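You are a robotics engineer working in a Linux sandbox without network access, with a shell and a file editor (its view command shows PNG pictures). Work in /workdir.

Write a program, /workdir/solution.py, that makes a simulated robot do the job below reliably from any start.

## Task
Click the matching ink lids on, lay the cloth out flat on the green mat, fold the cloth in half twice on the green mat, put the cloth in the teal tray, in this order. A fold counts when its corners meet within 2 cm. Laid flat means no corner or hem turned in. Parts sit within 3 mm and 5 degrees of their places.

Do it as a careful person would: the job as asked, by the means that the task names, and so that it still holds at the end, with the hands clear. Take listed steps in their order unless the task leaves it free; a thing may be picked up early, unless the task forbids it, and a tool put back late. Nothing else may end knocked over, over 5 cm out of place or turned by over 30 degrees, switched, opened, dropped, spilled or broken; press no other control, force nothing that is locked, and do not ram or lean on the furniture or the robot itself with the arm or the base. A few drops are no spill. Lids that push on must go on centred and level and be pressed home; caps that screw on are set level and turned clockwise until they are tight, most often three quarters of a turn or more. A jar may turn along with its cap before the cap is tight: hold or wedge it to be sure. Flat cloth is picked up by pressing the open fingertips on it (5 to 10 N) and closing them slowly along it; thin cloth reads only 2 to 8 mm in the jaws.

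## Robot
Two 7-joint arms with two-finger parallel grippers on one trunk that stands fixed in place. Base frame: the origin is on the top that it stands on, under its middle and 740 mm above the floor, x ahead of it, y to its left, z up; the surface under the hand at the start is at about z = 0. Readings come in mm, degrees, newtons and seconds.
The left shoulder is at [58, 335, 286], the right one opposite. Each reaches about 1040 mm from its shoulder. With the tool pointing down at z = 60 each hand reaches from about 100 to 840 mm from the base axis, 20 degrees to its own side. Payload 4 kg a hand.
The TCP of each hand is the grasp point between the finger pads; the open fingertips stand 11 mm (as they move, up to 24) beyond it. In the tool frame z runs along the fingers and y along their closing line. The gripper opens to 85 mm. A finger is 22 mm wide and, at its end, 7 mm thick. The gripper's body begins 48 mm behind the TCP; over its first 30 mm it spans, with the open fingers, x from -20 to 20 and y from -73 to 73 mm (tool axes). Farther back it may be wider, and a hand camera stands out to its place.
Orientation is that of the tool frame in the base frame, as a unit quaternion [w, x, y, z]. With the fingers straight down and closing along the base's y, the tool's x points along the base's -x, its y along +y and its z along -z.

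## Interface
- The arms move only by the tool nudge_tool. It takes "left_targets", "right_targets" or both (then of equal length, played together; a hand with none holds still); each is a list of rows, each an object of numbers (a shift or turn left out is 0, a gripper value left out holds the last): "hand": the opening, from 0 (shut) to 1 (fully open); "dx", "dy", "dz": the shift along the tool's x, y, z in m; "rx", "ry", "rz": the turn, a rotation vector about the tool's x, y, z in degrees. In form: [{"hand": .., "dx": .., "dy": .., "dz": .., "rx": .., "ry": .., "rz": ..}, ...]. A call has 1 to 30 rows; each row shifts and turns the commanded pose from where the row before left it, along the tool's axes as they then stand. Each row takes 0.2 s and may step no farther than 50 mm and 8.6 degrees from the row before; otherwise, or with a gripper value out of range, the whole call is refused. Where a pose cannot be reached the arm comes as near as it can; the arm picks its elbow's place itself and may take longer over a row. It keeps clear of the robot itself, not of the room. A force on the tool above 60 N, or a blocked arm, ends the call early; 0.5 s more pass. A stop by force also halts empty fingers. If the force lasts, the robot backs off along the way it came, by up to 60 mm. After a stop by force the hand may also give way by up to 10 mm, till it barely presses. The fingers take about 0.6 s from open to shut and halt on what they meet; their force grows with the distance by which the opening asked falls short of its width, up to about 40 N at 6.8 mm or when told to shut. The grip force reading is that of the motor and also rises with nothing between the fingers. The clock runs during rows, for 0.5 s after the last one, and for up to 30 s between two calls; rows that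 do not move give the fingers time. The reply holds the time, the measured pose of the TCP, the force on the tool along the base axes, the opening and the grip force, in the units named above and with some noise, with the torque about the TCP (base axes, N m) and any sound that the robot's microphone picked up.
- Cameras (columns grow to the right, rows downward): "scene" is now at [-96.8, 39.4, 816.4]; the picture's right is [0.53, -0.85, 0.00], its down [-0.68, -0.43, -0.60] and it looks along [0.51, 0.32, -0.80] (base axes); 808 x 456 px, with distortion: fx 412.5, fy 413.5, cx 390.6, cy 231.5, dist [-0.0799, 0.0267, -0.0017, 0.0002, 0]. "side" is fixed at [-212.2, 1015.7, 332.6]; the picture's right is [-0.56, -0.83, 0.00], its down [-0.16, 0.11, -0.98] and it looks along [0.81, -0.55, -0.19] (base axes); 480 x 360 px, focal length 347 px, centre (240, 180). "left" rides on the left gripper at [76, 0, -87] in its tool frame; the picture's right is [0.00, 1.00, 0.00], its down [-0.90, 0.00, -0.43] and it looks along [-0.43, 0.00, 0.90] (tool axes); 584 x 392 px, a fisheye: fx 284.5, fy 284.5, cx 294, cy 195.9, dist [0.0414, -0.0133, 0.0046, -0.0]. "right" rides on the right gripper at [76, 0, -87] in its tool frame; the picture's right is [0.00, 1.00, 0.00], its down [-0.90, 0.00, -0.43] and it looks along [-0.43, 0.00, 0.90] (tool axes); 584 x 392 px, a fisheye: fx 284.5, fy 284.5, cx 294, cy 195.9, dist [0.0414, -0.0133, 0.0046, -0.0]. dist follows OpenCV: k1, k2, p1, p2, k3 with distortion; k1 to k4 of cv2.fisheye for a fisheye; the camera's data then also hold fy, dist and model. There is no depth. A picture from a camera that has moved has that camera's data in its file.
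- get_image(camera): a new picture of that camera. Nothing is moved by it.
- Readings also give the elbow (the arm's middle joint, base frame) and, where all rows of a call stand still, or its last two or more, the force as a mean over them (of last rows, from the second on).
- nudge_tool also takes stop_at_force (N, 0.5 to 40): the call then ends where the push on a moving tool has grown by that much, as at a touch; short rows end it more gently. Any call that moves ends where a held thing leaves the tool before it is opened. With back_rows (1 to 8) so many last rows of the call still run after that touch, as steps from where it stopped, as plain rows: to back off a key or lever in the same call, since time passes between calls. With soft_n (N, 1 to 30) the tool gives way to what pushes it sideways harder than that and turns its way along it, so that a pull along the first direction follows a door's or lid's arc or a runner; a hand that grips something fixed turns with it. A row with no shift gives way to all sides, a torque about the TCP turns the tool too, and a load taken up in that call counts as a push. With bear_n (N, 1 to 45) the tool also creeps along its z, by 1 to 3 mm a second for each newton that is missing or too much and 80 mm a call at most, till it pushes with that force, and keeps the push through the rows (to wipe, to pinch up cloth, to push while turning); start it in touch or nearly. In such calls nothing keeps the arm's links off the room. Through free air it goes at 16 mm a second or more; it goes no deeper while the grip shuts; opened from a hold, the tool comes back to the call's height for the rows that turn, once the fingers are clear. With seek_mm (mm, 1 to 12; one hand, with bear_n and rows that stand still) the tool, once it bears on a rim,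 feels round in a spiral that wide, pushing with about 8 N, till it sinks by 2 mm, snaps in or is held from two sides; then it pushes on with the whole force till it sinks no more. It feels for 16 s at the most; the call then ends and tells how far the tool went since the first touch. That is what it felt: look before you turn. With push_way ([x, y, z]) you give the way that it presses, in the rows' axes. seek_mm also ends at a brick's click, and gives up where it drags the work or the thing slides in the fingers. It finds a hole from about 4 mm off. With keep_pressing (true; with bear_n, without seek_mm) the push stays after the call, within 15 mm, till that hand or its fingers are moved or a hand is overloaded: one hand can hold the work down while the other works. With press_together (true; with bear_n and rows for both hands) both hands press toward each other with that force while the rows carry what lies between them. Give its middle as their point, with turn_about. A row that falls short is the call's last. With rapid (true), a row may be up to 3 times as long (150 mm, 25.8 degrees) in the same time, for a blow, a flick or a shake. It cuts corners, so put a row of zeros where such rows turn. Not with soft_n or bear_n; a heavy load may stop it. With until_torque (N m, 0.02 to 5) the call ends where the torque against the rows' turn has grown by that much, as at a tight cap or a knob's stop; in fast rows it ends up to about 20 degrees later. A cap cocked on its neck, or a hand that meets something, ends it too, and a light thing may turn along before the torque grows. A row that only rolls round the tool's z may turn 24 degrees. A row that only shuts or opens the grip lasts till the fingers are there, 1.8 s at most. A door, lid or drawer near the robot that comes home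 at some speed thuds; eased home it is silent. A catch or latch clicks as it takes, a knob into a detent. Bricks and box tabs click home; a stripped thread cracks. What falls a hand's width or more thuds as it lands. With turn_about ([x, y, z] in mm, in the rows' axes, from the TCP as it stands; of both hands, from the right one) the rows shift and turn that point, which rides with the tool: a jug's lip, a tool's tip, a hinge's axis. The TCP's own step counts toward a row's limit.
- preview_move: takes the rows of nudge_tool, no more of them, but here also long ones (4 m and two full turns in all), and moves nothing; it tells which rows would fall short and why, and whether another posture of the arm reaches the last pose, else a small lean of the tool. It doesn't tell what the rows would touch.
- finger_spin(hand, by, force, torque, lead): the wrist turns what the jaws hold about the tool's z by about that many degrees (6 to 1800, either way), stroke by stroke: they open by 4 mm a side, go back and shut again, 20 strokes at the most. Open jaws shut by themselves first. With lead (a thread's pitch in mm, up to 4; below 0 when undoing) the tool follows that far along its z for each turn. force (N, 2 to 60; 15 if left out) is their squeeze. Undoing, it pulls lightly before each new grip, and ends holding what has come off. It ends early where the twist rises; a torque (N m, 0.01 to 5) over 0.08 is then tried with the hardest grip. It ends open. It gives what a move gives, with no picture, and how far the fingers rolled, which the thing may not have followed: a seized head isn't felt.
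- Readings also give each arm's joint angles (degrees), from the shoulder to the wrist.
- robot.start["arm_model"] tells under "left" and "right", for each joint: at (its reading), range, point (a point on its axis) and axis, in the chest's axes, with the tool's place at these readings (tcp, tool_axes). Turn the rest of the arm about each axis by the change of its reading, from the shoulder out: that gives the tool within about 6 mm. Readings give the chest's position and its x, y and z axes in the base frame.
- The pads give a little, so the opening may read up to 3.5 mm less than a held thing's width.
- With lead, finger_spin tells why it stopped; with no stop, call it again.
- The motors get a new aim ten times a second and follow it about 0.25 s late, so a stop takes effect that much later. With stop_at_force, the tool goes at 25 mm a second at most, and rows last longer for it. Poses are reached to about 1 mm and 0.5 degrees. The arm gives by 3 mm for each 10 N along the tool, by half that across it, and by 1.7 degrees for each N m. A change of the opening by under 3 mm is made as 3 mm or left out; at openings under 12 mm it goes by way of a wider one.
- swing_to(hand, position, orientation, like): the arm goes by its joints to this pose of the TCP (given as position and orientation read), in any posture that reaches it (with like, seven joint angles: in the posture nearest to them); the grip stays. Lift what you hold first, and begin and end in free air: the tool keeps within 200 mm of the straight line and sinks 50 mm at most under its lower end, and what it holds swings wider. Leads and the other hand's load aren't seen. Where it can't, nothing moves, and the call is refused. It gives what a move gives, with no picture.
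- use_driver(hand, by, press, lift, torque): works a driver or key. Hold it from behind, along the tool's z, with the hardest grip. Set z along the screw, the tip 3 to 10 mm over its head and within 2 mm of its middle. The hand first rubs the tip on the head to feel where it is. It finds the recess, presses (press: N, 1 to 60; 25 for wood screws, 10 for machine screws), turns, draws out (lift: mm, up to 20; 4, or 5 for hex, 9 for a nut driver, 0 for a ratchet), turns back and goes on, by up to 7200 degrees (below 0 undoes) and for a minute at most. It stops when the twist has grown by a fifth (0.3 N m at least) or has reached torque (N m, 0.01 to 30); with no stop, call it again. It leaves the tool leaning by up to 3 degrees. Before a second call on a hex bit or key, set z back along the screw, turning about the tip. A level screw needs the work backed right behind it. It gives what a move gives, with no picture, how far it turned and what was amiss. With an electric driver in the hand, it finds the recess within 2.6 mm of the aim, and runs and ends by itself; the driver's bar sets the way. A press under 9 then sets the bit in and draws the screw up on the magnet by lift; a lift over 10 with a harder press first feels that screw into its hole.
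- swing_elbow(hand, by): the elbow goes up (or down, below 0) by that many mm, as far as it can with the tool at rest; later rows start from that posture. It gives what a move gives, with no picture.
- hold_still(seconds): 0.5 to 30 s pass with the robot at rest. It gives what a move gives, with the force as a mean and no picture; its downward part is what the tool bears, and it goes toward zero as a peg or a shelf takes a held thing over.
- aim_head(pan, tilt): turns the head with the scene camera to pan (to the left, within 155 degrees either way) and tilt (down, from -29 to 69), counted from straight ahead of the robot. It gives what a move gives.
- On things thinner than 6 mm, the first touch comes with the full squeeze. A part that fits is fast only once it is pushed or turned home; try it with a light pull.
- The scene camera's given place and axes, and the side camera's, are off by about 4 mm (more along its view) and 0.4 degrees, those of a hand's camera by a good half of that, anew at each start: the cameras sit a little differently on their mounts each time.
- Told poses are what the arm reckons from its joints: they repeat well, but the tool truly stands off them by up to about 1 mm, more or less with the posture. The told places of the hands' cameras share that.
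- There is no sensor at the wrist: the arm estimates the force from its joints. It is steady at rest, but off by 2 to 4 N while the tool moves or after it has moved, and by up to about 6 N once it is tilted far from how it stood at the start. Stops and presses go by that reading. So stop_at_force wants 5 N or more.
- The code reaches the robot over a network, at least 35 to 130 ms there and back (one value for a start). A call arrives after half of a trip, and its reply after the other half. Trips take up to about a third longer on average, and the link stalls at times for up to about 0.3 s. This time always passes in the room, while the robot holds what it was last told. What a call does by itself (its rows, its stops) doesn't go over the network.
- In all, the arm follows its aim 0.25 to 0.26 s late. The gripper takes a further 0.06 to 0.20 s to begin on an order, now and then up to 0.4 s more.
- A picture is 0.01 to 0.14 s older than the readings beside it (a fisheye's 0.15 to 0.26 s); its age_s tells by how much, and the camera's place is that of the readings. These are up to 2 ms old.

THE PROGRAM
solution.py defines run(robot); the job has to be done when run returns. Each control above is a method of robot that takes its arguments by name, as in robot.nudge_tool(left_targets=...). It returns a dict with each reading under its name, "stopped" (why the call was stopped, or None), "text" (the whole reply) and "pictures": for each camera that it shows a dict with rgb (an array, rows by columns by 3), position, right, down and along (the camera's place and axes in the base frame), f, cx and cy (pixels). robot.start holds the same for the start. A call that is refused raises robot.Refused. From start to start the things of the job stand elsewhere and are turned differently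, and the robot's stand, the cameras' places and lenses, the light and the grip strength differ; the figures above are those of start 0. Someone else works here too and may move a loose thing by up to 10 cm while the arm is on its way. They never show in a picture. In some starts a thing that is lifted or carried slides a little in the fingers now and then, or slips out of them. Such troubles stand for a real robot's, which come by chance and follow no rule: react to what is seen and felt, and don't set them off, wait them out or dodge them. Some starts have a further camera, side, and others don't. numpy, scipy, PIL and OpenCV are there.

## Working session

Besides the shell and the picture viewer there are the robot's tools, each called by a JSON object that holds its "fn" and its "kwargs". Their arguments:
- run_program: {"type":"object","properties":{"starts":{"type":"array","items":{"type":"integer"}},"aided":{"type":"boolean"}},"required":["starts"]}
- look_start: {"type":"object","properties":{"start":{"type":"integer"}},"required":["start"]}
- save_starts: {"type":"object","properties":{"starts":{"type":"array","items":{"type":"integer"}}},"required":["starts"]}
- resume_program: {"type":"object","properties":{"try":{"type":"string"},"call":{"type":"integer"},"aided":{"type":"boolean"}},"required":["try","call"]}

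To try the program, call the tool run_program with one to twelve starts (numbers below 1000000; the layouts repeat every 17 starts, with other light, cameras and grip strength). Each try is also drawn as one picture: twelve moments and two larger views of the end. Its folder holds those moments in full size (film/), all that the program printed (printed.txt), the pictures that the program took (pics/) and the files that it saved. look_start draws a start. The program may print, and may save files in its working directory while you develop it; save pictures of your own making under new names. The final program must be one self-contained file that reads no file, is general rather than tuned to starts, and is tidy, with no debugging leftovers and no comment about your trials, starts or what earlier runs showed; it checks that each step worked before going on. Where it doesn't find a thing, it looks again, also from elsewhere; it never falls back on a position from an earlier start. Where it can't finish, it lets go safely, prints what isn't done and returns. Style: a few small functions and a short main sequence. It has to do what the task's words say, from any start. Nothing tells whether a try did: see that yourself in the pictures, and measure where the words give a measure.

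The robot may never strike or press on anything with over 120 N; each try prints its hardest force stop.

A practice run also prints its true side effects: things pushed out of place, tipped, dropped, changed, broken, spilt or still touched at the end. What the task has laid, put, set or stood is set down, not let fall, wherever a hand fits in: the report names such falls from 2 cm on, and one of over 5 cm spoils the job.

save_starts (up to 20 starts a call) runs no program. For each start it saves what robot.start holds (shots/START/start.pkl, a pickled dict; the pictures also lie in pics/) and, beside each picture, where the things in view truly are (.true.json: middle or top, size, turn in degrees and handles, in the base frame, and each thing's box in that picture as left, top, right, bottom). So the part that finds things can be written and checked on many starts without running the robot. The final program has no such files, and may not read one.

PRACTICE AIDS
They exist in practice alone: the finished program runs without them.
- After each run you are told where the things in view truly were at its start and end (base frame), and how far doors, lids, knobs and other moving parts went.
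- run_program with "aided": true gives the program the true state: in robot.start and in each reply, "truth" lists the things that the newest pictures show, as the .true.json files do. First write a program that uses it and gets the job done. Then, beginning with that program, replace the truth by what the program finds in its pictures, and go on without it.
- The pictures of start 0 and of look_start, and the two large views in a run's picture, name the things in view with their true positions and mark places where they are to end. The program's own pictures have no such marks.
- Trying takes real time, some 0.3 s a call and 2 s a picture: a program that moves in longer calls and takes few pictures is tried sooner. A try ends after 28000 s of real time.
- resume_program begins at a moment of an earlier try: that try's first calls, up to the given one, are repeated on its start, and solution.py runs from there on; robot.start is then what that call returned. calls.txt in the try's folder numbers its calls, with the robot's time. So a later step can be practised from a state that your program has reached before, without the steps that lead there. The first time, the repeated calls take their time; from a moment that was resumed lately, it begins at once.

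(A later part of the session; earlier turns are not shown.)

View /tmp/a.png

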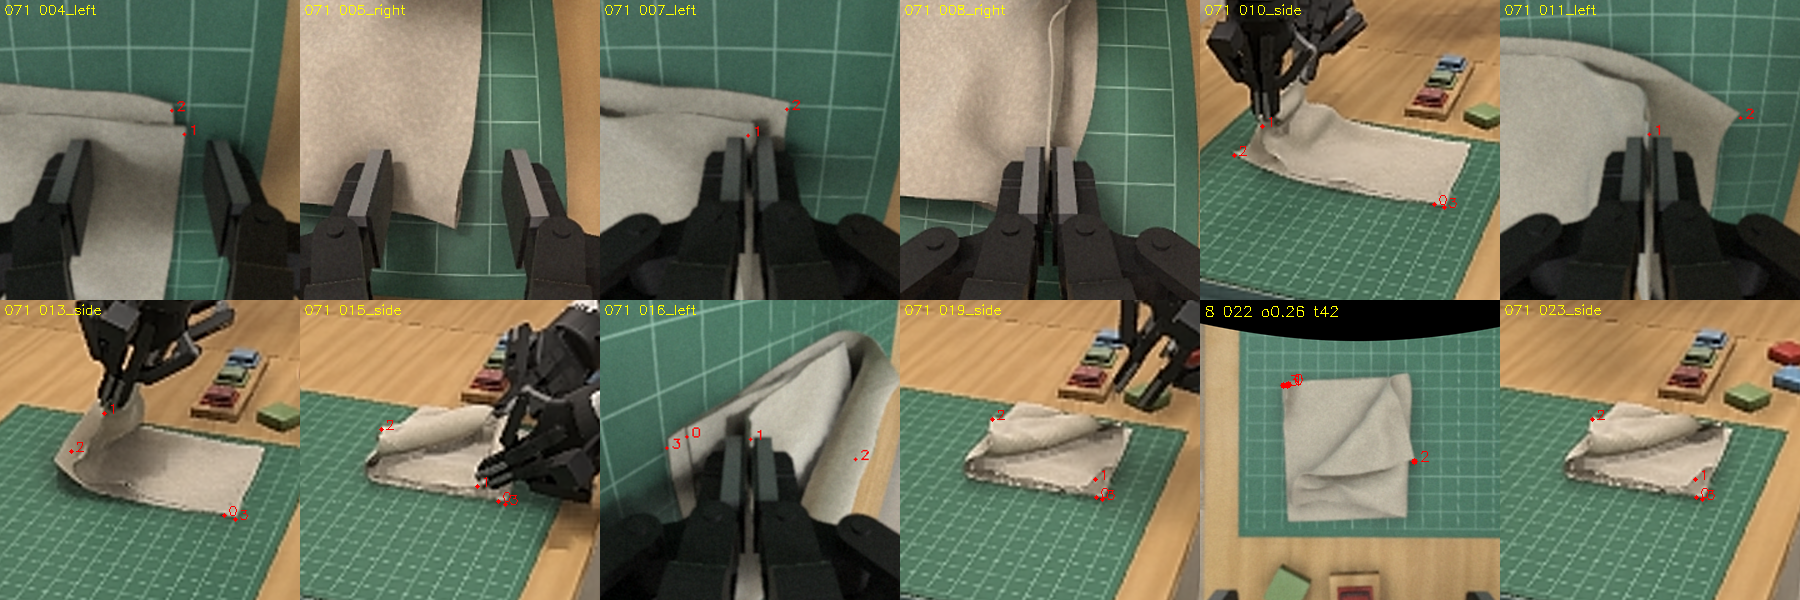

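```bash
cd /workdir; ls dev; wc -l dev/*.py; cat dev/build.sh; cat dev/core.py
```

```text
build.sh
cloth.py
cloth_037.py
cloth_038.py
cloth_057.py
colstat.py
core.py
crop.py
e1.py
e2.py
e3.py
e4.py
e5.py
e6.py
e7.py
e8.py
e8b.py
e9.py
fake.py
geo.py
grid.py
hand.py
last.sh
lastlooks.sh
lib.py
lids.py
load.py
m1.py
padgeo.py
seq.py
sheet.py
showmask.py
story.py
table.py
tcal.py
tips.py
tlid.py
tmask.py
top.py
trim.py
ttable.py
tv.py
vision.py
x0.py
x1.py
x10.py
x11.py
x2.py
x3.py
x4.py
x5.py
x6.py
x7.py
x8.py
x9.py
y1.py
y2.py
y3.py
y4.py
y5.py
y6.py
y7.py
y8.py
y9.py
zc.py
zoom.py
   436 dev/cloth.py
   273 dev/cloth_037.py
   376 dev/cloth_038.py
   436 dev/cloth_057.py
    28 dev/colstat.py
   205 dev/core.py
    17 dev/crop.py
    19 dev/e1.py
    41 dev/e2.py
    34 dev/e3.py
    43 dev/e4.py
    13 dev/e5.py
    35 dev/e6.py
    37 dev/e7.py
    36 dev/e8.py
    36 dev/e8b.py
    26 dev/e9.py
    31 dev/fake.py
    19 dev/geo.py
    24 dev/grid.py
   141 dev/hand.py
   135 dev/lib.py
   233 dev/lids.py
     4 dev/load.py
    31 dev/m1.py
    22 dev/padgeo.py
    30 dev/seq.py
    19 dev/sheet.py
    22 dev/showmask.py
    19 dev/story.py
    97 dev/table.py
    14 dev/tcal.py
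    10 dev/tips.py
    30 dev/tlid.py
    12 dev/tmask.py
    33 dev/top.py
    11 dev/trim.py
    29 dev/ttable.py
    24 dev/tv.py
    87 dev/vision.py
    21 dev/x0.py
    39 dev/x1.py
    93 dev/x10.py
   101 dev/x11.py
    49 dev/x2.py
    42 dev/x3.py
    16 dev/x4.py
    54 dev/x5.py
    43 dev/x6.py
    80 dev/x7.py
    80 dev/x8.py
   103 dev/x9.py
    19 dev/y1.py
    15 dev/y2.py
    20 dev/y3.py
    67 dev/y4.py
    15 dev/y5.py
    47 dev/y6.py
    52 dev/y7.py
    43 dev/y8.py
    36 dev/y9.py
    15 dev/zc.py
    19 dev/zoom.py
  4237 total
cd /workdir; cat dev/core.py dev/vision.py dev/lids.py dev/table.py dev/cloth.py "$@" > solution.py; python3 -m py_compile solution.py && wc -l solution.py
import pickle  #DBG
import time  #DBG
from itertools import combinations, product

import cv2
import numpy as np
from scipy import ndimage, optimize
from scipy.spatial.transform import Rotation

_log = open('log.txt', 'w')  #DBG
def log(*a): _log.write(' '.join(str(np.round(v, 1).tolist() if isinstance(v, (np.ndarray, float)) else v) for v in a) + '\n'); _log.flush()  #DBG

L, R = 'left', 'right'
SHOULDER = {L: np.array([58., 335., 286.]), R: np.array([58., -335., 286.])}
WRIST_BACK = 310            # from the TCP to the wrist, mm
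UPPER_ARM, FOREARM = 420, 314
REACH = (256, 720)          # usable distance of the wrist from the shoulder, mm
FINGERTIP = 24              # how far the shut fingertips stand beyond the TCP, mm


class Trouble(Exception):
    """A step did not go as it should."""


# ---------------------------------------------------------------- geometry

def unit(v):
    return np.asarray(v, float) / np.linalg.norm(v)


def way(degrees):
    return np.array([np.cos(np.radians(degrees)), np.sin(np.radians(degrees))])


def heading(v):
    return np.degrees(np.arctan2(v[1], v[0]))


def wrap(angle, period=360):
    return (angle + period / 2) % period - period / 2


def gap(a, b):
    return np.linalg.norm(np.subtract(a, b), axis=-1)


def attitude(yaw, tilt, roll=0.0):
    """Fingers down with the camera on the side yaw; tilt leans the fingertips to that side, roll to its left."""
    return Rotation.from_euler('ZYX', [yaw, -tilt, 180 + roll], degrees=True)


def pose(xy, z, yaw, tilt=0.0, roll=0.0, beyond=FINGERTIP):
    """The pose (x, y, z, yaw, tilt, roll) whose point so far beyond the TCP lies at xy, z."""
    tcp = np.array([*xy, z]) - attitude(yaw, tilt, roll).apply([0, 0, beyond])
    return np.array([*tcp, yaw, tilt, roll])


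def wrist(hand, p):
    """Where the wrist is in pose p, seen from the shoulder."""
    return p[:3] - attitude(*p[3:]).apply([0, 0, WRIST_BACK]) - SHOULDER[hand]


def elbow_circle(w):
    """The middle of the circle on which the elbow lies for a wrist at w, and the way to its top."""
    along = (w @ w + UPPER_ARM ** 2 - FOREARM ** 2) / (2 * w @ w) * w
    return along, unit([0, 0, 1] - w[2] * w / (w @ w)) * np.sqrt(max(UPPER_ARM ** 2 - along @ along, 1))


def reaches(hand, p):
    """Whether the arm can take pose p with its elbow up and its wrist not bent too far."""
    w = wrist(hand, p)
    bend = unit(w - sum(elbow_circle(w))) @ attitude(*p[3:]).apply([0, 0, 1])
    return REACH[0] <= np.linalg.norm(w) <= REACH[1] and abs(wrap(p[3] - heading(w))) < 135 and bend > -0.2


def unwound(hand, p):
    """The same pose, its yaw counted so that the last joint stays within its range."""
    outward = heading(wrist(hand, p))
    return np.array([*p[:3], outward + wrap(p[3] - outward), *p[4:]])


def kept_in_reach(hand, p):
    """Pose p, shifted level towards or away from the shoulder if the arm can't get there."""
    w = wrist(hand, p)
    span = np.clip(np.linalg.norm(w), REACH[0] - 2, REACH[1] + 6)
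    level = unit(w[:2]) * np.sqrt(max(span ** 2 - w[2] ** 2, 1))
    return p + np.r_[level - w[:2], 0, 0, 0, 0]


def row(a, b, opening):
    """The row of nudge_tool that leads from pose a to pose b."""
    back = attitude(*a[3:]).inv()
    values = [*back.apply((b - a)[:3]) / 1000, *(back * attitude(*b[3:])).as_rotvec(degrees=True)]
    step = dict(zip(('dx', 'dy', 'dz', 'rx', 'ry', 'rz'), map(float, values)))
    return step if opening is None else {**step, 'hand': float(opening) / 85}


# ---------------------------------------------------------------- the arms

class Arms:
    """The robot, with the poses that its hands were last told to take."""

    def __init__(self, robot):
        self.robot = robot
        self.reading = robot.start
        self.aim = {hand: self.pose(hand) for hand in SHOULDER}
        self.heard = ''
        self.n = 0  #DBG
        self.truth = {t['name']: t for t in robot.start.get('truth', [])}  #DBG
        self.rng = np.random.default_rng(int(abs(robot.start['left_position'][0] * 1000 + robot.start['right_position'][2] * 10 + robot.start['left_position'][1] * 77)))  #DBG

    def pose(self, hand):
        w, x, y, z = self.reading[hand + '_orientation']
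        yaw, pitch, roll = Rotation.from_quat([x, y, z, w]).as_euler('ZYX', degrees=True)
        return unwound(hand, np.array([*self.reading[hand + '_position'], yaw, -pitch, wrap(roll - 180)]))

    def tip(self, hand):
        p = self.pose(hand)
        return p[:3] + attitude(*p[3:]).apply([0, 0, FINGERTIP])

    def opening(self, hand):
        return self.reading[hand + '_grip_width']

    def look(self, camera):
        reply = self.robot.get_image(camera=camera)  #DBG
        self.n += 1  #DBG
        self.truth.update({t['name']: t for t in reply.get('truth', [])})  #DBG
        c = self.truth.get('cloth', {})  #DBG
        log(f'[{self.n}] picture {camera}', c.get('own_corners'), c.get('lies_open'), c.get('top_z'))  #DBG
        pickle.dump((reply['pictures'][camera], self.truth, {k: v for k, v in self.reading.items() if k not in ('pictures', 'truth', 'arm_model')}), open(f'look{self.n:03d}_{camera}.pkl', 'wb'))  #DBG
        return reply['pictures'][camera]  #DBG
        return self.robot.get_image(camera=camera)['pictures'][camera]

    def nudge(self, rows, **options):
        self.reading = self.robot.nudge_tool(**{hand + '_targets': rows[hand] for hand in rows}, **options)
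        self.heard += ''.join(line for line in self.reading['text'].splitlines() if line.startswith('heard'))
        self.n += 1  #DBG
        r = self.reading  #DBG
        log(f"[{self.n}] t={r['time_s']}", *[f"{h[0]} n={len(rows[h])} p={np.round(self.pose(h), 1).tolist()} F={r[h + '_force']} w={r[h + '_grip_width']} gf={r[h + '_finger_force']}" for h in rows], [l[:170] for l in r['text'].split('\n') if not l.startswith(('left_', 'right_', 'left joints', 'right joints', 'time_s', 'chest', 'head'))] or '')  #DBG

    def move(self, *stages, step=45.0, **options):
        """Pass through the stages, each {hand: pose or (pose, opening)}; true if the hands arrived."""
        rows = {hand: [] for hand in stages[0]}
        for stage in stages:
            goals = {hand: goal if isinstance(goal, tuple) else (goal, None) for hand, goal in stage.items()}
            for poses in self._path({hand: unwound(hand, p) for hand, (p, _) in goals.items()}, step):
                for hand, p in poses.items():
                    rows[hand].append(row(self.aim[hand], p, goals[hand][1]))
                    self.aim[hand] = p
        for first in range(0, len(rows[hand]), 30):
            self.nudge({hand: rows[hand][first:first + 30] for hand in rows}, **options)
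            if self.reading['stopped']:
                break
        astray = [hand for hand in rows if self.reading['stopped'] or self._astray(hand)]
        for hand in astray:
            log('   resync', hand, self.pose(hand) - self.aim[hand])  #DBG
            self.aim[hand] = self.pose(hand)
        return not astray

    def go(self, hand, *goals, **options):
        return self.move(*({hand: goal} for goal in goals), **options)

    def halted(self, *stages, **options):
        """Move; true if something stopped the move."""
        self.move(*stages, **options)
        return bool(self.reading['stopped'])

    def insist(self, *stages, **options):
        """Move, and go on to the last stage if the move ended only because the cloth left a hand."""
        arrived = self.move(*stages, **options)
        for _ in range(2):
            if not arrived and 'left the tool' in (self.reading['stopped'] or ''):
                arrived = self.move(stages[-1], **options)
        return arrived

    def ease(self, hand):
        """Take the push off a hand that bears on something, leaving it where it is."""
        push = max(self.reading[hand + '_force'][2] - 3, 0)
        self.aim[hand] = self.pose(hand) - [0, 0, 0.3 * push, 0, 0, 0]
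        self.go(hand, self.pose(hand))
        self.aim[hand] = self.pose(hand)

    def raise_elbows(self):
        """Bring back up an elbow that has swung out sideways, where it could meet the room."""
        for hand in SHOULDER:
            middle, top = elbow_circle(wrist(hand, self.pose(hand)))
            elbow = self.reading[hand + '_elbow'] - SHOULDER[hand] - middle
            if unit(elbow) @ unit(top) < 0.9:
                self.reading = self.robot.swing_elbow(hand=hand, by=float(max(top[2] - elbow[2], 10)))
                self.n += 1  #DBG
                log(f'[{self.n}] ELBOW', hand, elbow, top, self.reading[hand + '_elbow'] - SHOULDER[hand] - middle, self.reading[hand + '_joint angles'], self.reading['text'][-300:].replace('\n', ' '))  #DBG

    def _astray(self, hand):
        give = 3 + 1.5 * max(np.linalg.norm(self.reading[hand + '_force']) - 1, 0)
        return np.abs(self.pose(hand) - self.aim[hand]).max() > give

    def _path(self, goals, step):
        """Evenly spaced poses from the present aims to the goals, none too far from the one before."""
        for count in range(1, 400):
            path = [{hand: kept_in_reach(hand, self.aim[hand] + (goal - self.aim[hand]) * t)
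                     for hand, goal in goals.items()} for t in np.linspace(0, 1, count + 1)[1:]]
            moves = np.diff([[self.aim[hand] for hand in goals]] + [list(p.values()) for p in path], axis=0)
            if np.linalg.norm(moves[..., :3], axis=-1).max() <= step and np.linalg.norm(moves[..., 3:], axis=-1).max() <= 8:
                return path
        raise Trouble('no way to that pose')
```

```bash
cd /workdir; cat dev/cloth.py
```

```text
# ---------------------------------------------------------------- looking round

CAMERA = (76, 0, -87)                        # a hand's camera, in the tool frame
PARKED = pose((330, -200), 220, 20)          # where the right hand waits
CLOTH = np.array([275., 312.])               # the cloth's sides, mm


def look_down(arms, xy, yaw, height):
    """A picture from the left hand's camera that has xy in the middle of its clear part."""
    for tilt in range(10, 60, 2):
        eye = np.r_[xy - height * np.tan(np.radians(tilt - 9.5)) * way(yaw), height]
        p = np.r_[eye - attitude(yaw, tilt).apply(CAMERA), yaw, tilt, 0]
        if reaches(L, p):
            break
    arms.raise_elbows()
    arms.insist({L: (p, 85), R: (PARKED, 85)})
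    return arms.look(L)


def find_green(arms, name, z, sides):
    """Find the mat or the tray from afar, then measure it from above."""
    for aside in (0, 120, -120):
        far = look_down(arms, way(45) * 850 + way(135) * aside, 45, 450)
        for picture in (far, None):
            rough = green_thing(picture or arms.look('scene'), (750, 600), z, sides)
            close = rough and green_thing(look_down(arms, rough.middle, rough.yaw, 470), rough.middle, z, sides)
            if close:
                return close
    raise Trouble(f'the {name} cannot be found')


def find_cloth(arms, mat, near, height=470, z=4):
    """Look for the cloth near a place, then elsewhere, till it is seen whole."""
    for xy in (near, mat.middle, mat.at(-300, -130), mat.at(0, -230), mat.at(-500, -100)):
        for _ in range(2):
            view = View(look_down(arms, xy, mat.yaw, height), xy, 300, z, 1.5)
            mask = cloth_mask(view, mat)
            if mask is None:
                break
            cloth = Cloth(view, mask)
            log('   cloth', mat.own(cloth.middle), f'{100 * cloth.area / CLOTH.prod():.0f}', cloth.whole, mat.own(cloth.corners()))  #DBG
            if cloth.whole and gap(cloth.middle, xy) < 120:
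                return cloth
            xy, height = cloth.middle, 500
    raise Trouble('the cloth cannot be found')


# ---------------------------------------------------------------- the block of ink pads

def find_block(arms, near):
    for aside in (0, 60, -60):
        ink = ink_things(look_down(arms, near + aside * way(135), 45, 400), LID_ON_PAD[1][1])
        if ink:
            return Frame(ink.middle, ink.yaw, BLOCK)
    raise Trouble('the block of ink pads cannot be found')


def move_block(arms, block, goal):
    """Take the block by its long sides and set it down with its middle at goal, turned as it was."""
    for _ in range(4):
        yaw = 20 + wrap(block.yaw - 20, 180)
        tilt = min(over(L, xy, 0, yaw)[4] for xy in (block.middle, goal))
        at = lambda xy, z, opening: (over(L, xy, z - sink(opening), yaw, tilt), opening)
        arms.go(L, at(block.middle, 70, 85))
        if arms.go(L, at(block.middle, 40, 85)) and arms.go(L, at(block.middle, 4, 85), step=5, stop_at_force=10):
            arms.go(L, at(block.middle, 3, 58), at(block.middle, 3, 58))
            arms.go(L, (arms.aim[L], 0))
            held = arms.aim[L]
            shift = np.r_[goal - block.middle, 0, 0, 0, 0]
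            if abs(arms.opening(L) - BLOCK[1]) < 6:
                arms.go(L, held + [0, 0, 8, 0, 0, 0], held + shift + [0, 0, 8, 0, 0, 0], step=20)
                arms.go(L, raised(arms.aim[L] - [0, 0, 11, 0, 0, 0], 0), step=2, stop_at_force=10)
        arms.go(L, (arms.aim[L], 85))
        arms.go(L, raised(arms.aim[L], 100))
        block = find_block(arms, goal)
        if gap(block.middle, goal) < 12:
            return block
    raise Trouble('the block of ink pads could not be moved')


def clear_mat(arms, mat, block, cloth):
    """If the block stands on the mat, set it beside it; returns where the block is then."""
    if mat.outside(rectangle(block.middle, block.yaw, *BLOCK)).min() > 5:
        return block
    spots = [mat.at(-mat.size[0] / 2 - a, b) for a in (125, 165) for b in (80, 110, 50)]
    return move_block(arms, block, max(spots, key=lambda xy: min(Frame(xy, block.yaw, BLOCK).outside(cloth.outline).min(), 50)))


# ---------------------------------------------------------------- handling cloth

PRESS = 8                                    # how far the fingertips are aimed into what they press on, mm
THICKNESS = 1.7                              # of one layer, mm
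WALL = -325                                  # the hands stay to the left of this, in the mat's axes


def sink(opening):
    """How much higher the fingertips stand when open than when shut."""
    return 13 * (opening / 85) ** 2.4


def over(hand, xy, z, yaw, tilt=0, roll=0):
    """The pose with the shut fingertips' lowest edge at xy, z, as near that tilt as the arm reaches."""
    poses = (pose(xy, z + 11 * abs(np.sin(np.radians(t))), yaw, t, roll) for t in sorted(range(-60, 75), key=lambda t: abs(t - tilt)))
    return next((p for p in poses if reaches(hand, p)), pose(xy, z, yaw, 30))


def leaning(hand, xy, z, yaw, opening=0, least=0, toward=None):
    """The goal with the fingertips at xy, z, the tool leaning away from the shoulder as far as the reach asks."""
    axis = np.r_[way((45 if least else heading(xy - SHOULDER[hand][:2])) - 90), 0]
    for lean in range(least, 80):
        turn = Rotation.from_rotvec(axis * lean, degrees=True) * attitude(yaw, 0)
        low = np.abs(turn.as_matrix()[2, :2]) @ (11, opening / 2 + 6)
        turned, pitch, roll = turn.as_euler('ZYX', degrees=True)
        p = pose(xy, z + low - sink(opening), turned, -pitch, wrap(roll - 180))
        if np.linalg.norm(wrist(hand, p)) <= REACH[1]:
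            break
    return p, opening


class Grip:
    """The fingertips of one hand on the cloth: where they meet, with which yaw and tilt, and from which opening."""

    def __init__(self, hand, xy, yaw, tilt=0, opening=50, floor=2):
        self.hand, self.xy, self.yaw, self.opening, self.floor = hand, xy, yaw, opening, floor
        self.tilt = over(hand, xy, floor - 15, yaw, tilt)[4]

    def at(self, z, opening=0, shift=0, roll=0):
        """The goal that has the fingertips so high above the floor, and shifted so far."""
        return over(self.hand, self.xy + shift, self.floor + z - sink(opening), self.yaw, self.tilt, roll), opening

    def closing(self, share, z=-PRESS):
        """The goal with this share of the opening left."""
        return self.at(z, share * self.opening if share > 0.25 else 0)


class Hook(Grip):
    """A grip across a hem: the inner finger stands on the cloth, the outer one pushes the hem up against it."""

    def __init__(self, hand, hem, out, yaw, bite, layers):
        tilt = over(hand, hem, -15, yaw)[4]
        super().__init__(hand, hem - bite * out, yaw, tilt, bite + 9, 2 + layers * THICKNESS / 2)
        self.out, self.step = out, layers * THICKNESS * np.sign(out @ way(yaw - 90))

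    def closing(self, share, z=-PRESS):
        width = share * self.opening
        roll = np.clip(np.degrees(self.step / (width + 7)), -6, 6)
        return self.at(z, width if width > 12 else 0, width / 2 * self.out, roll)


def pinch(arms, grips):
    """Press the open fingertips on the cloth and close them along it; true if all hands hold cloth."""
    at = lambda share, z=-PRESS: {g.hand: g.closing(share, z) for g in grips}
    if arms.halted(at(1, 110), at(1, 50)) or arms.halted(at(1, 14), at(1), step=25):
        return False
    log('NOTE', [arms.reading[g.hand + '_force'] for g in grips])  #DBG
    arms.move(*map(at, np.linspace(0.9, 0, 10)))
    log('GRIP', [(arms.opening(g.hand), g.tilt) for g in grips])  #DBG
    return holds_cloth(arms, grips)


def holds_cloth(arms, grips):
    return all(1 < arms.opening(g.hand) < 20 for g in grips)


def unpinch(arms, grips):
    """Undo a pinch: press down, open the fingertips along the cloth and lift them."""
    stages = [{g.hand: g.closing(share) for g in grips} for share in np.linspace(0.3, 1, 8)]
    if not arms.halted({g.hand: g.closing(0) for g in grips}, step=15):
        arms.insist(stages[0])
        arms.move(*stages[1:])
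    let_go(arms, [g.hand for g in grips], grips[0].opening)


def let_go(arms, hands, opening):
    arms.insist({hand: (arms.aim[hand], opening) for hand in hands})
    arms.insist({hand: raised(arms.aim[hand], 130) for hand in hands}, step=30)


def drag(arms, mat, strokes):
    """Slide the cloth under the shut fingertips; strokes has a start and a shift for each hand used."""
    grips = {}
    for hand, (start, shift) in strokes.items():
        yaw = mat.yaw if len(strokes) > 1 else heading(start - SHOULDER[hand][:2])
        grips[Grip(hand, start, yaw, over(hand, start + shift, -4, yaw)[4], floor=0)] = shift
    at = lambda share, z: {g.hand: g.at(z + 2 * (mat.outside(g.xy + share * shift) < 5), 0, share * shift) for g, shift in grips.items()}
    if not (arms.halted(at(0, 110), at(0, 45)) or arms.halted(at(0, 8), at(0, -0.5), step=20)):
        arms.move(*(at(share, -0.5) for share in (0.25, 0.5, 0.75, 1)), step=10)
    arms.insist({hand: raised(arms.aim[hand], 80) for hand in strokes})


# ---------------------------------------------------------------- laying the cloth out

def off_block(xy, yaw, block):
    """The place nearest xy at which the open fingers don't touch the block."""
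    while block.outside(rectangle(xy, yaw, 22, 66)).min() < 6:
        xy = xy + 2 * unit(xy - block.at(np.clip(block.own(xy)[0], -80, 80), 0))
    return xy


def facing(cloth, mat, ends):
    """The way that a side of the cloth faces, as the nearest of the mat's own axes."""
    out = way(heading(ends[1] - ends[0]) + 90)
    a, b = mat.axes @ out * np.sign(out @ (np.mean(ends, 0) - cloth.middle))
    return np.array([np.sign(a), 0] if abs(a) > abs(b) else [0, np.sign(b)])


def clear_grip(mat, block, hand, xy, yaw, tilt):
    """A grip near xy that keeps the fingers off the block and the wrist off the wall."""
    a, b = mat.own(off_block(xy, yaw, block))
    xy = mat.at(a, max(b, WALL))
    for turn in np.linspace(wrap(yaw - mat.yaw), 0, 10):
        grip = Grip(hand, xy, mat.yaw + turn, tilt, P['opening'], 2 * (mat.outside(xy) < 0))
        if mat.own((wrist(hand, grip.at(0)[0]) + SHOULDER[hand])[:2])[1] > WALL - 1:
            break
    return grip


def spread(arms, mat, block, ends, out, span):
    """Take the cloth at the ends of a side, let it hang and draw it out flat the way that side faces.

    A side that runs along the mat is drawn across the mat; one that runs across it, along the free table beside it.
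    """
    along = np.abs(out[::-1])
    ends = dict(zip((R, L), sorted(ends, key=lambda xy: mat.own(xy) @ along)))
    turn = wrap(heading(ends[L] - ends[R]) - heading(along @ mat.axes))
    lane = np.clip(mat.own(rectangle(block.middle, block.yaw, *BLOCK))[:, 1].min() - 175, -180, -140)
    finish = {(0, 1): (span / 2 - 145, 165), (0, -1): (span / 2 - 145, -190), (-1, 0): (-520, lane), (1, 0): (-230, lane)}[tuple(out)]
    place = lambda hand, back, span: mat.at(*(finish - back * out + (1 if hand == L else -1) * span / 2 * along))
    yaws = {R: mat.yaw, L: mat.yaw + 45 * along[1]}
    tilts = {hand: over(hand, place(hand, 0, span), -10, yaws[hand], 15 * along[0])[4] for hand in yaws}
    grips = [clear_grip(mat, block, hand, xy, yaws[hand] + turn, min(tilts[hand], P['tilt'])) for hand, xy in ends.items()]
    hang = lambda back, z, span: {hand: over(hand, place(hand, back, span), z, yaws[hand], tilts[hand]) for hand in yaws}
    if not pinch(arms, grips):
        return let_go(arms, yaws, 50)
    slack = min(max(gap(*ends.values()), 170), span)
    apart = (slack - gap(*ends.values())) / 2 * unit(ends[L] - ends[R])
    arms.move({g.hand: g.at(130, 0, apart if g.hand == L else -apart) for g in grips}, step=35)
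    arms.insist(hang(200, 325, slack), hang(320, 325, slack), step=35)
    if not arms.move(hang(320, 325, span), step=4, stop_at_force=7):
        span = gap(arms.tip(L), arms.tip(R)) - 25
    log('SPAN', span)  #DBG
    arms.raise_elbows()
    arms.insist(hang(300, 270, span), hang(90, 55, span), hang(0, 12, span), step=30)
    unpinch(arms, [Grip(hand, place(hand, 0, span), yaws[hand], tilts[hand], P['release'], 2 * (out[1] > 0)) for hand in yaws])


def best_side(cloth, mat, last):
    """The side to take next: with square corners, in reach, and not the one that was just held."""
    corners = cloth.corners()

    def merit(ends):
        out = facing(cloth, mat, ends)
        reach = min(over(R, xy, -10, mat.yaw)[4] for xy in ends) <= 55 and mat.own(ends)[:, 1].min() > WALL - 30
        worth = sum(map(cloth.squareness, ends)) + 0.15 * abs(out[1]) - 0.3 * (out @ last > 0) + 2 * reach
        log('   side', out, np.array([cloth.squareness(e) * 100 for e in ends]), gap(*ends), round(worth, 2))  #DBG
        return worth

    return max((corners[[i - 1, i]] for i in range(4)), key=merit)


def flat_frame(cloth, mat):
    """The rectangle that the cloth would cover if its straight hems stayed where they are."""
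    def misfit(p):
        outside = Frame(p[:2], p[2], size).outside(cloth.outline[::3])
        return np.sum(np.maximum(outside - 2, 0) / 3 - 1 / (1 + (outside / 4) ** 2))

    around = Frame.round(cloth.outline, mat.yaw)
    size = CLOTH if around.size[0] < 296 else CLOTH[::-1]
    fits = [optimize.minimize(misfit, np.r_[around.at(*(size - around.size) / 2 * sign), around.yaw], method='Powell')
            for sign in product((-1, 1), repeat=2)]
    best = min(fits, key=lambda fit: fit.fun).x
    return Frame(best[:2], best[2], size)


def flaws(cloth, frame):
    """Where the outline falls short of the flat cloth's: by how much, the place and the way out; worst first."""
    found = []
    for a, b in product((-1, 0, 1), repeat=2):
        if a or b:
            ideal, outward = frame.at(*frame.size / 2 * (a, b)), unit(np.array([a, b]) @ frame.axes)
            edge = cloth.outline[gap(cloth.outline, ideal).argmin()]
            found.append(((ideal - edge) @ outward - 3 * abs(a * b), edge, outward))
    return sorted(found, key=lambda flaw: -flaw[0])


def lies_flat(cloth):
    """Whether the outline is four straight hems of their full lengths."""
    corners = cloth.corners()
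    sides = gap(corners, np.roll(corners, 1, 0))
    short = min((np.tile(size, 2) - sides).max() for size in (CLOTH, CLOTH[::-1]))
    bent = max(abs(cv2.pointPolygonTest(np.float32(corners), tuple(map(float, xy)), True)) for xy in cloth.outline[::3])
    log('   flat?', sides, short, bent)  #DBG
    return short < 14 and bent < 11


def place_for(frame, mat):
    """Where on the mat the flat cloth belongs: at its near right corner, which both hands reach best."""
    return Frame(mat.at(*(frame.size - mat.size) / 2 + (22, 20)), mat.yaw, frame.size)


def in_place(cloth, mat):
    own = mat.own(cloth.corners())
    return mat.outside(cloth.outline).max() < -5 and np.sort(own[:, 0])[1] < -145


def pull_onto_mat(arms, mat, cloth, frame):
    """Pull the cloth to its place by the side that faces that way; a hem tucked under behind rolls out."""
    goal = place_for(frame, mat)
    a, b = mat.own(goal.middle) - mat.own(frame.middle)
    if abs(b) > 0.7 * abs(a) or abs(a) < 15:
        places = {hand: (frame.size / 2 - 18) * (end, np.sign(b)) for hand, end in ((R, -1), (L, 1))}
        tips = {hand: cloth.outline[gap(cloth.outline, frame.at(*place * 1.2)).argmin()] for hand, place in places.items()}
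        drag(arms, mat, {hand: (cloth.within(tips[hand], 22), goal.at(*place) - frame.at(*place)) for hand, place in places.items()})
    else:
        edge = cloth.outline[gap(cloth.outline, frame.at(np.sign(a) * frame.size[0] / 2, 0)).argmin()]
        drag(arms, mat, {L: (cloth.within(edge, 14), np.array([a, b]) @ mat.axes)})


def smooth(arms, mat, cloth):
    """Pull the cloth to its place and stroke out what falls short, for as long as that helps."""
    worst = np.inf
    for _ in range(P['rounds']):
        flat = lies_flat(cloth)
        if cloth.area < 0.62 * CLOTH.prod() or mat.outside(cloth.middle) > 0 or flat and in_place(cloth, mat):
            break
        frame = flat_frame(cloth, mat)
        found = flaws(cloth, frame)
        log('FLAWS', mat.own(frame.middle), frame.yaw - mat.yaw, frame.size, [(round(f[0]), frame.own(frame.middle + f[2]).round().astype(int).tolist()) for f in found])  #DBG
        if flat or gap(frame.middle, place_for(frame, mat).middle) > 40:
            pull_onto_mat(arms, mat, cloth, frame)
        elif found[0][0] > worst - 2:
            break
        else:
            worst = found[0][0]
            for short, edge, outward in found[:2]:
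                if short > max(5, worst / 2):
                    drag(arms, mat, {L: (edge - 14 * outward, (short + 6) * outward)})
        cloth = find_cloth(arms, mat, mat.middle)
    return cloth


def lay_flat(arms, mat, block, cloth):
    out = np.zeros(2)
    for _ in range(P['passes']):
        if cloth.area < 0.42 * CLOTH.prod():
            side = cloth.horns()
            ends, span = [cloth.within(end, 22) for end in side], 230
            out = facing(cloth, mat, side)
        else:
            side = best_side(cloth, mat, out)
            out = facing(cloth, mat, side)
            along = unit(side[1] - side[0])
            inward = way(heading(along) + 90)
            ends = side + P['inset'] * inward + [18 * along, -18 * along]
            span = CLOTH[int(gap(*side) > 290)] - 36 - P['slack']
        log('PASS', out, [mat.own(e).round().tolist() for e in ends])  #DBG
        spread(arms, mat, block, ends, out, span)
        cloth = smooth(arms, mat, find_cloth(arms, mat, mat.at(-10, 50 * out[1]) if out[1] else mat.at(-390, -170)))
        if lies_flat(cloth) and in_place(cloth, mat):
            return cloth
    raise Trouble('the cloth does not lie flat')


# ---------------------------------------------------------------- folding

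def peek(arms, what):  #DBG
    if P.get('peek'): arms.look('side'); report(arms, 'PEEK ' + what)  #DBG


def report(arms, what):  #DBG
    if 'cloth' not in arms.truth: return log(what)  #DBG
    k, m = np.array(arms.truth['cloth']['own_corners'], float), Frame(np.array(arms.truth['green mat']['top'][:2]), 45, (380, 360))  #DBG
    d = gap(k[:, None], k[None]); pairs = min(((d[0, 1], d[2, 3]), (d[0, 3], d[1, 2])), key=max)  #DBG
    log(what, np.c_[m.own(k[:, :2]), k[:, 2]].round().astype(int).tolist(), 'pairs', np.array(pairs).round(), 'all', round(d.max()), 'open', arms.truth['cloth']['lies_open'])  #DBG


def named_corners(cloth, mat):
    """The corners of the outline: near right, far right, far left, near left."""
    corners = cloth.corners()
    return np.roll(corners, -mat.own(corners).sum(1).argmin(), 0)


def turn_page(arms, hooks, goals, height, reach, brush):
    """Take a hem, turn it over to the goals like a page and brush it flat with the rear fingers."""
    if not pinch(arms, hooks):
        return let_go(arms, [h.hand for h in hooks], 45)
    ends = [goal + reach * h.out for h, goal in zip(hooks, goals)]
    arc = lambda share, z: {h.hand: leaning(h.hand, h.xy + share * (end - h.xy), height + z, h.yaw) for h, end in zip(hooks, ends)}
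    on = lambda way, z, opening: {h.hand: leaning(h.hand, end - (way + opening / 2) * h.out, z, h.yaw, opening) for h, end in zip(hooks, ends)}
    arms.insist(arc(0.02, 25), arc(0.12, 52), arc(0.3, 70), arc(0.45, 66), arc(0.7, 38), arc(0.9, 10), arc(1, 0), step=17)
    peek(arms, 'end')  #DBG
    arms.insist(on(0, height, 20))
    arms.insist(on(0, brush, 55))
    arms.move(on(55, brush, 55), step=8)
    arms.move(on(65, 90, 55))


def fold_first(arms, mat, cloth):
    """Turn the right hem onto the left one with both hands."""
    c = named_corners(cloth, mat)
    along = unit(c[1] + c[2] - c[0] - c[3])
    right, inset = way(heading(along) - 90), P['inset1'] * along
    hooks = [Hook(hand, hem, right, heading(along), P['bite1'], 1) for hand, hem in ((R, c[0] + inset), (L, c[1] - inset))]
    log('CORNERS', mat.own(c))  #DBG
    turn_page(arms, hooks, [c[3] + inset, c[2] - inset], 14, 47, P['brush1'])


def fold_second(arms, mat, strip):
    """Turn the far end of the strip onto the near one."""
    c = named_corners(strip, mat)
    along = unit(c[1] + c[2] - c[0] - c[3])
    aside = P['aside'] * way(heading(along) + 90)
    hook = Hook(L, (c[1] + c[2]) / 2 + aside, along, heading(along) - 90, P['bite2'], 2)
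    log('CORNERS', mat.own(c))  #DBG
    turn_page(arms, [hook], [(c[0] + c[3]) / 2 + aside], 15, 43, P['brush2'])


def move_to_tray(arms, mat, tray, packet):
    """Take the packet by its four corners, let it hang and lay it in the tray along its diagonal."""
    frame = Frame.round(packet.outline, mat.yaw)
    corner, drop = named_corners(packet, mat)[3], np.hypot(*frame.size) - 10
    hook = Hook(L, corner, way(frame.yaw + 135), frame.yaw + 45, P['bite3'], 4)
    out, end = way(tray.yaw + P['lay']), tray.at(*frame.size / 2 * (-1, 1))
    at = lambda back, z, opening=0: {L: leaning(L, end - back * out, z, tray.yaw + 45, opening)}
    log('CORNERS', mat.own(named_corners(packet, mat)))  #DBG
    if not pinch(arms, [hook]):
        return let_go(arms, [L], 60)
    peek(arms, 'hooked')  #DBG
    arms.insist({L: hook.at(50)}, {L: hook.at(drop + 25, 0, -30 * hook.out)}, at(140, drop + 35), step=28)
    peek(arms, 'hang')  #DBG
    arms.insist(at(140, drop - 25), at(95, 0.4 * drop), at(40, 12), step=15)
    arms.insist(at(32, 9, 20))
    arms.insist(at(22, 6, 45))
    arms.move(at(22, 50, 45), at(22, 120, 45), step=15)
```

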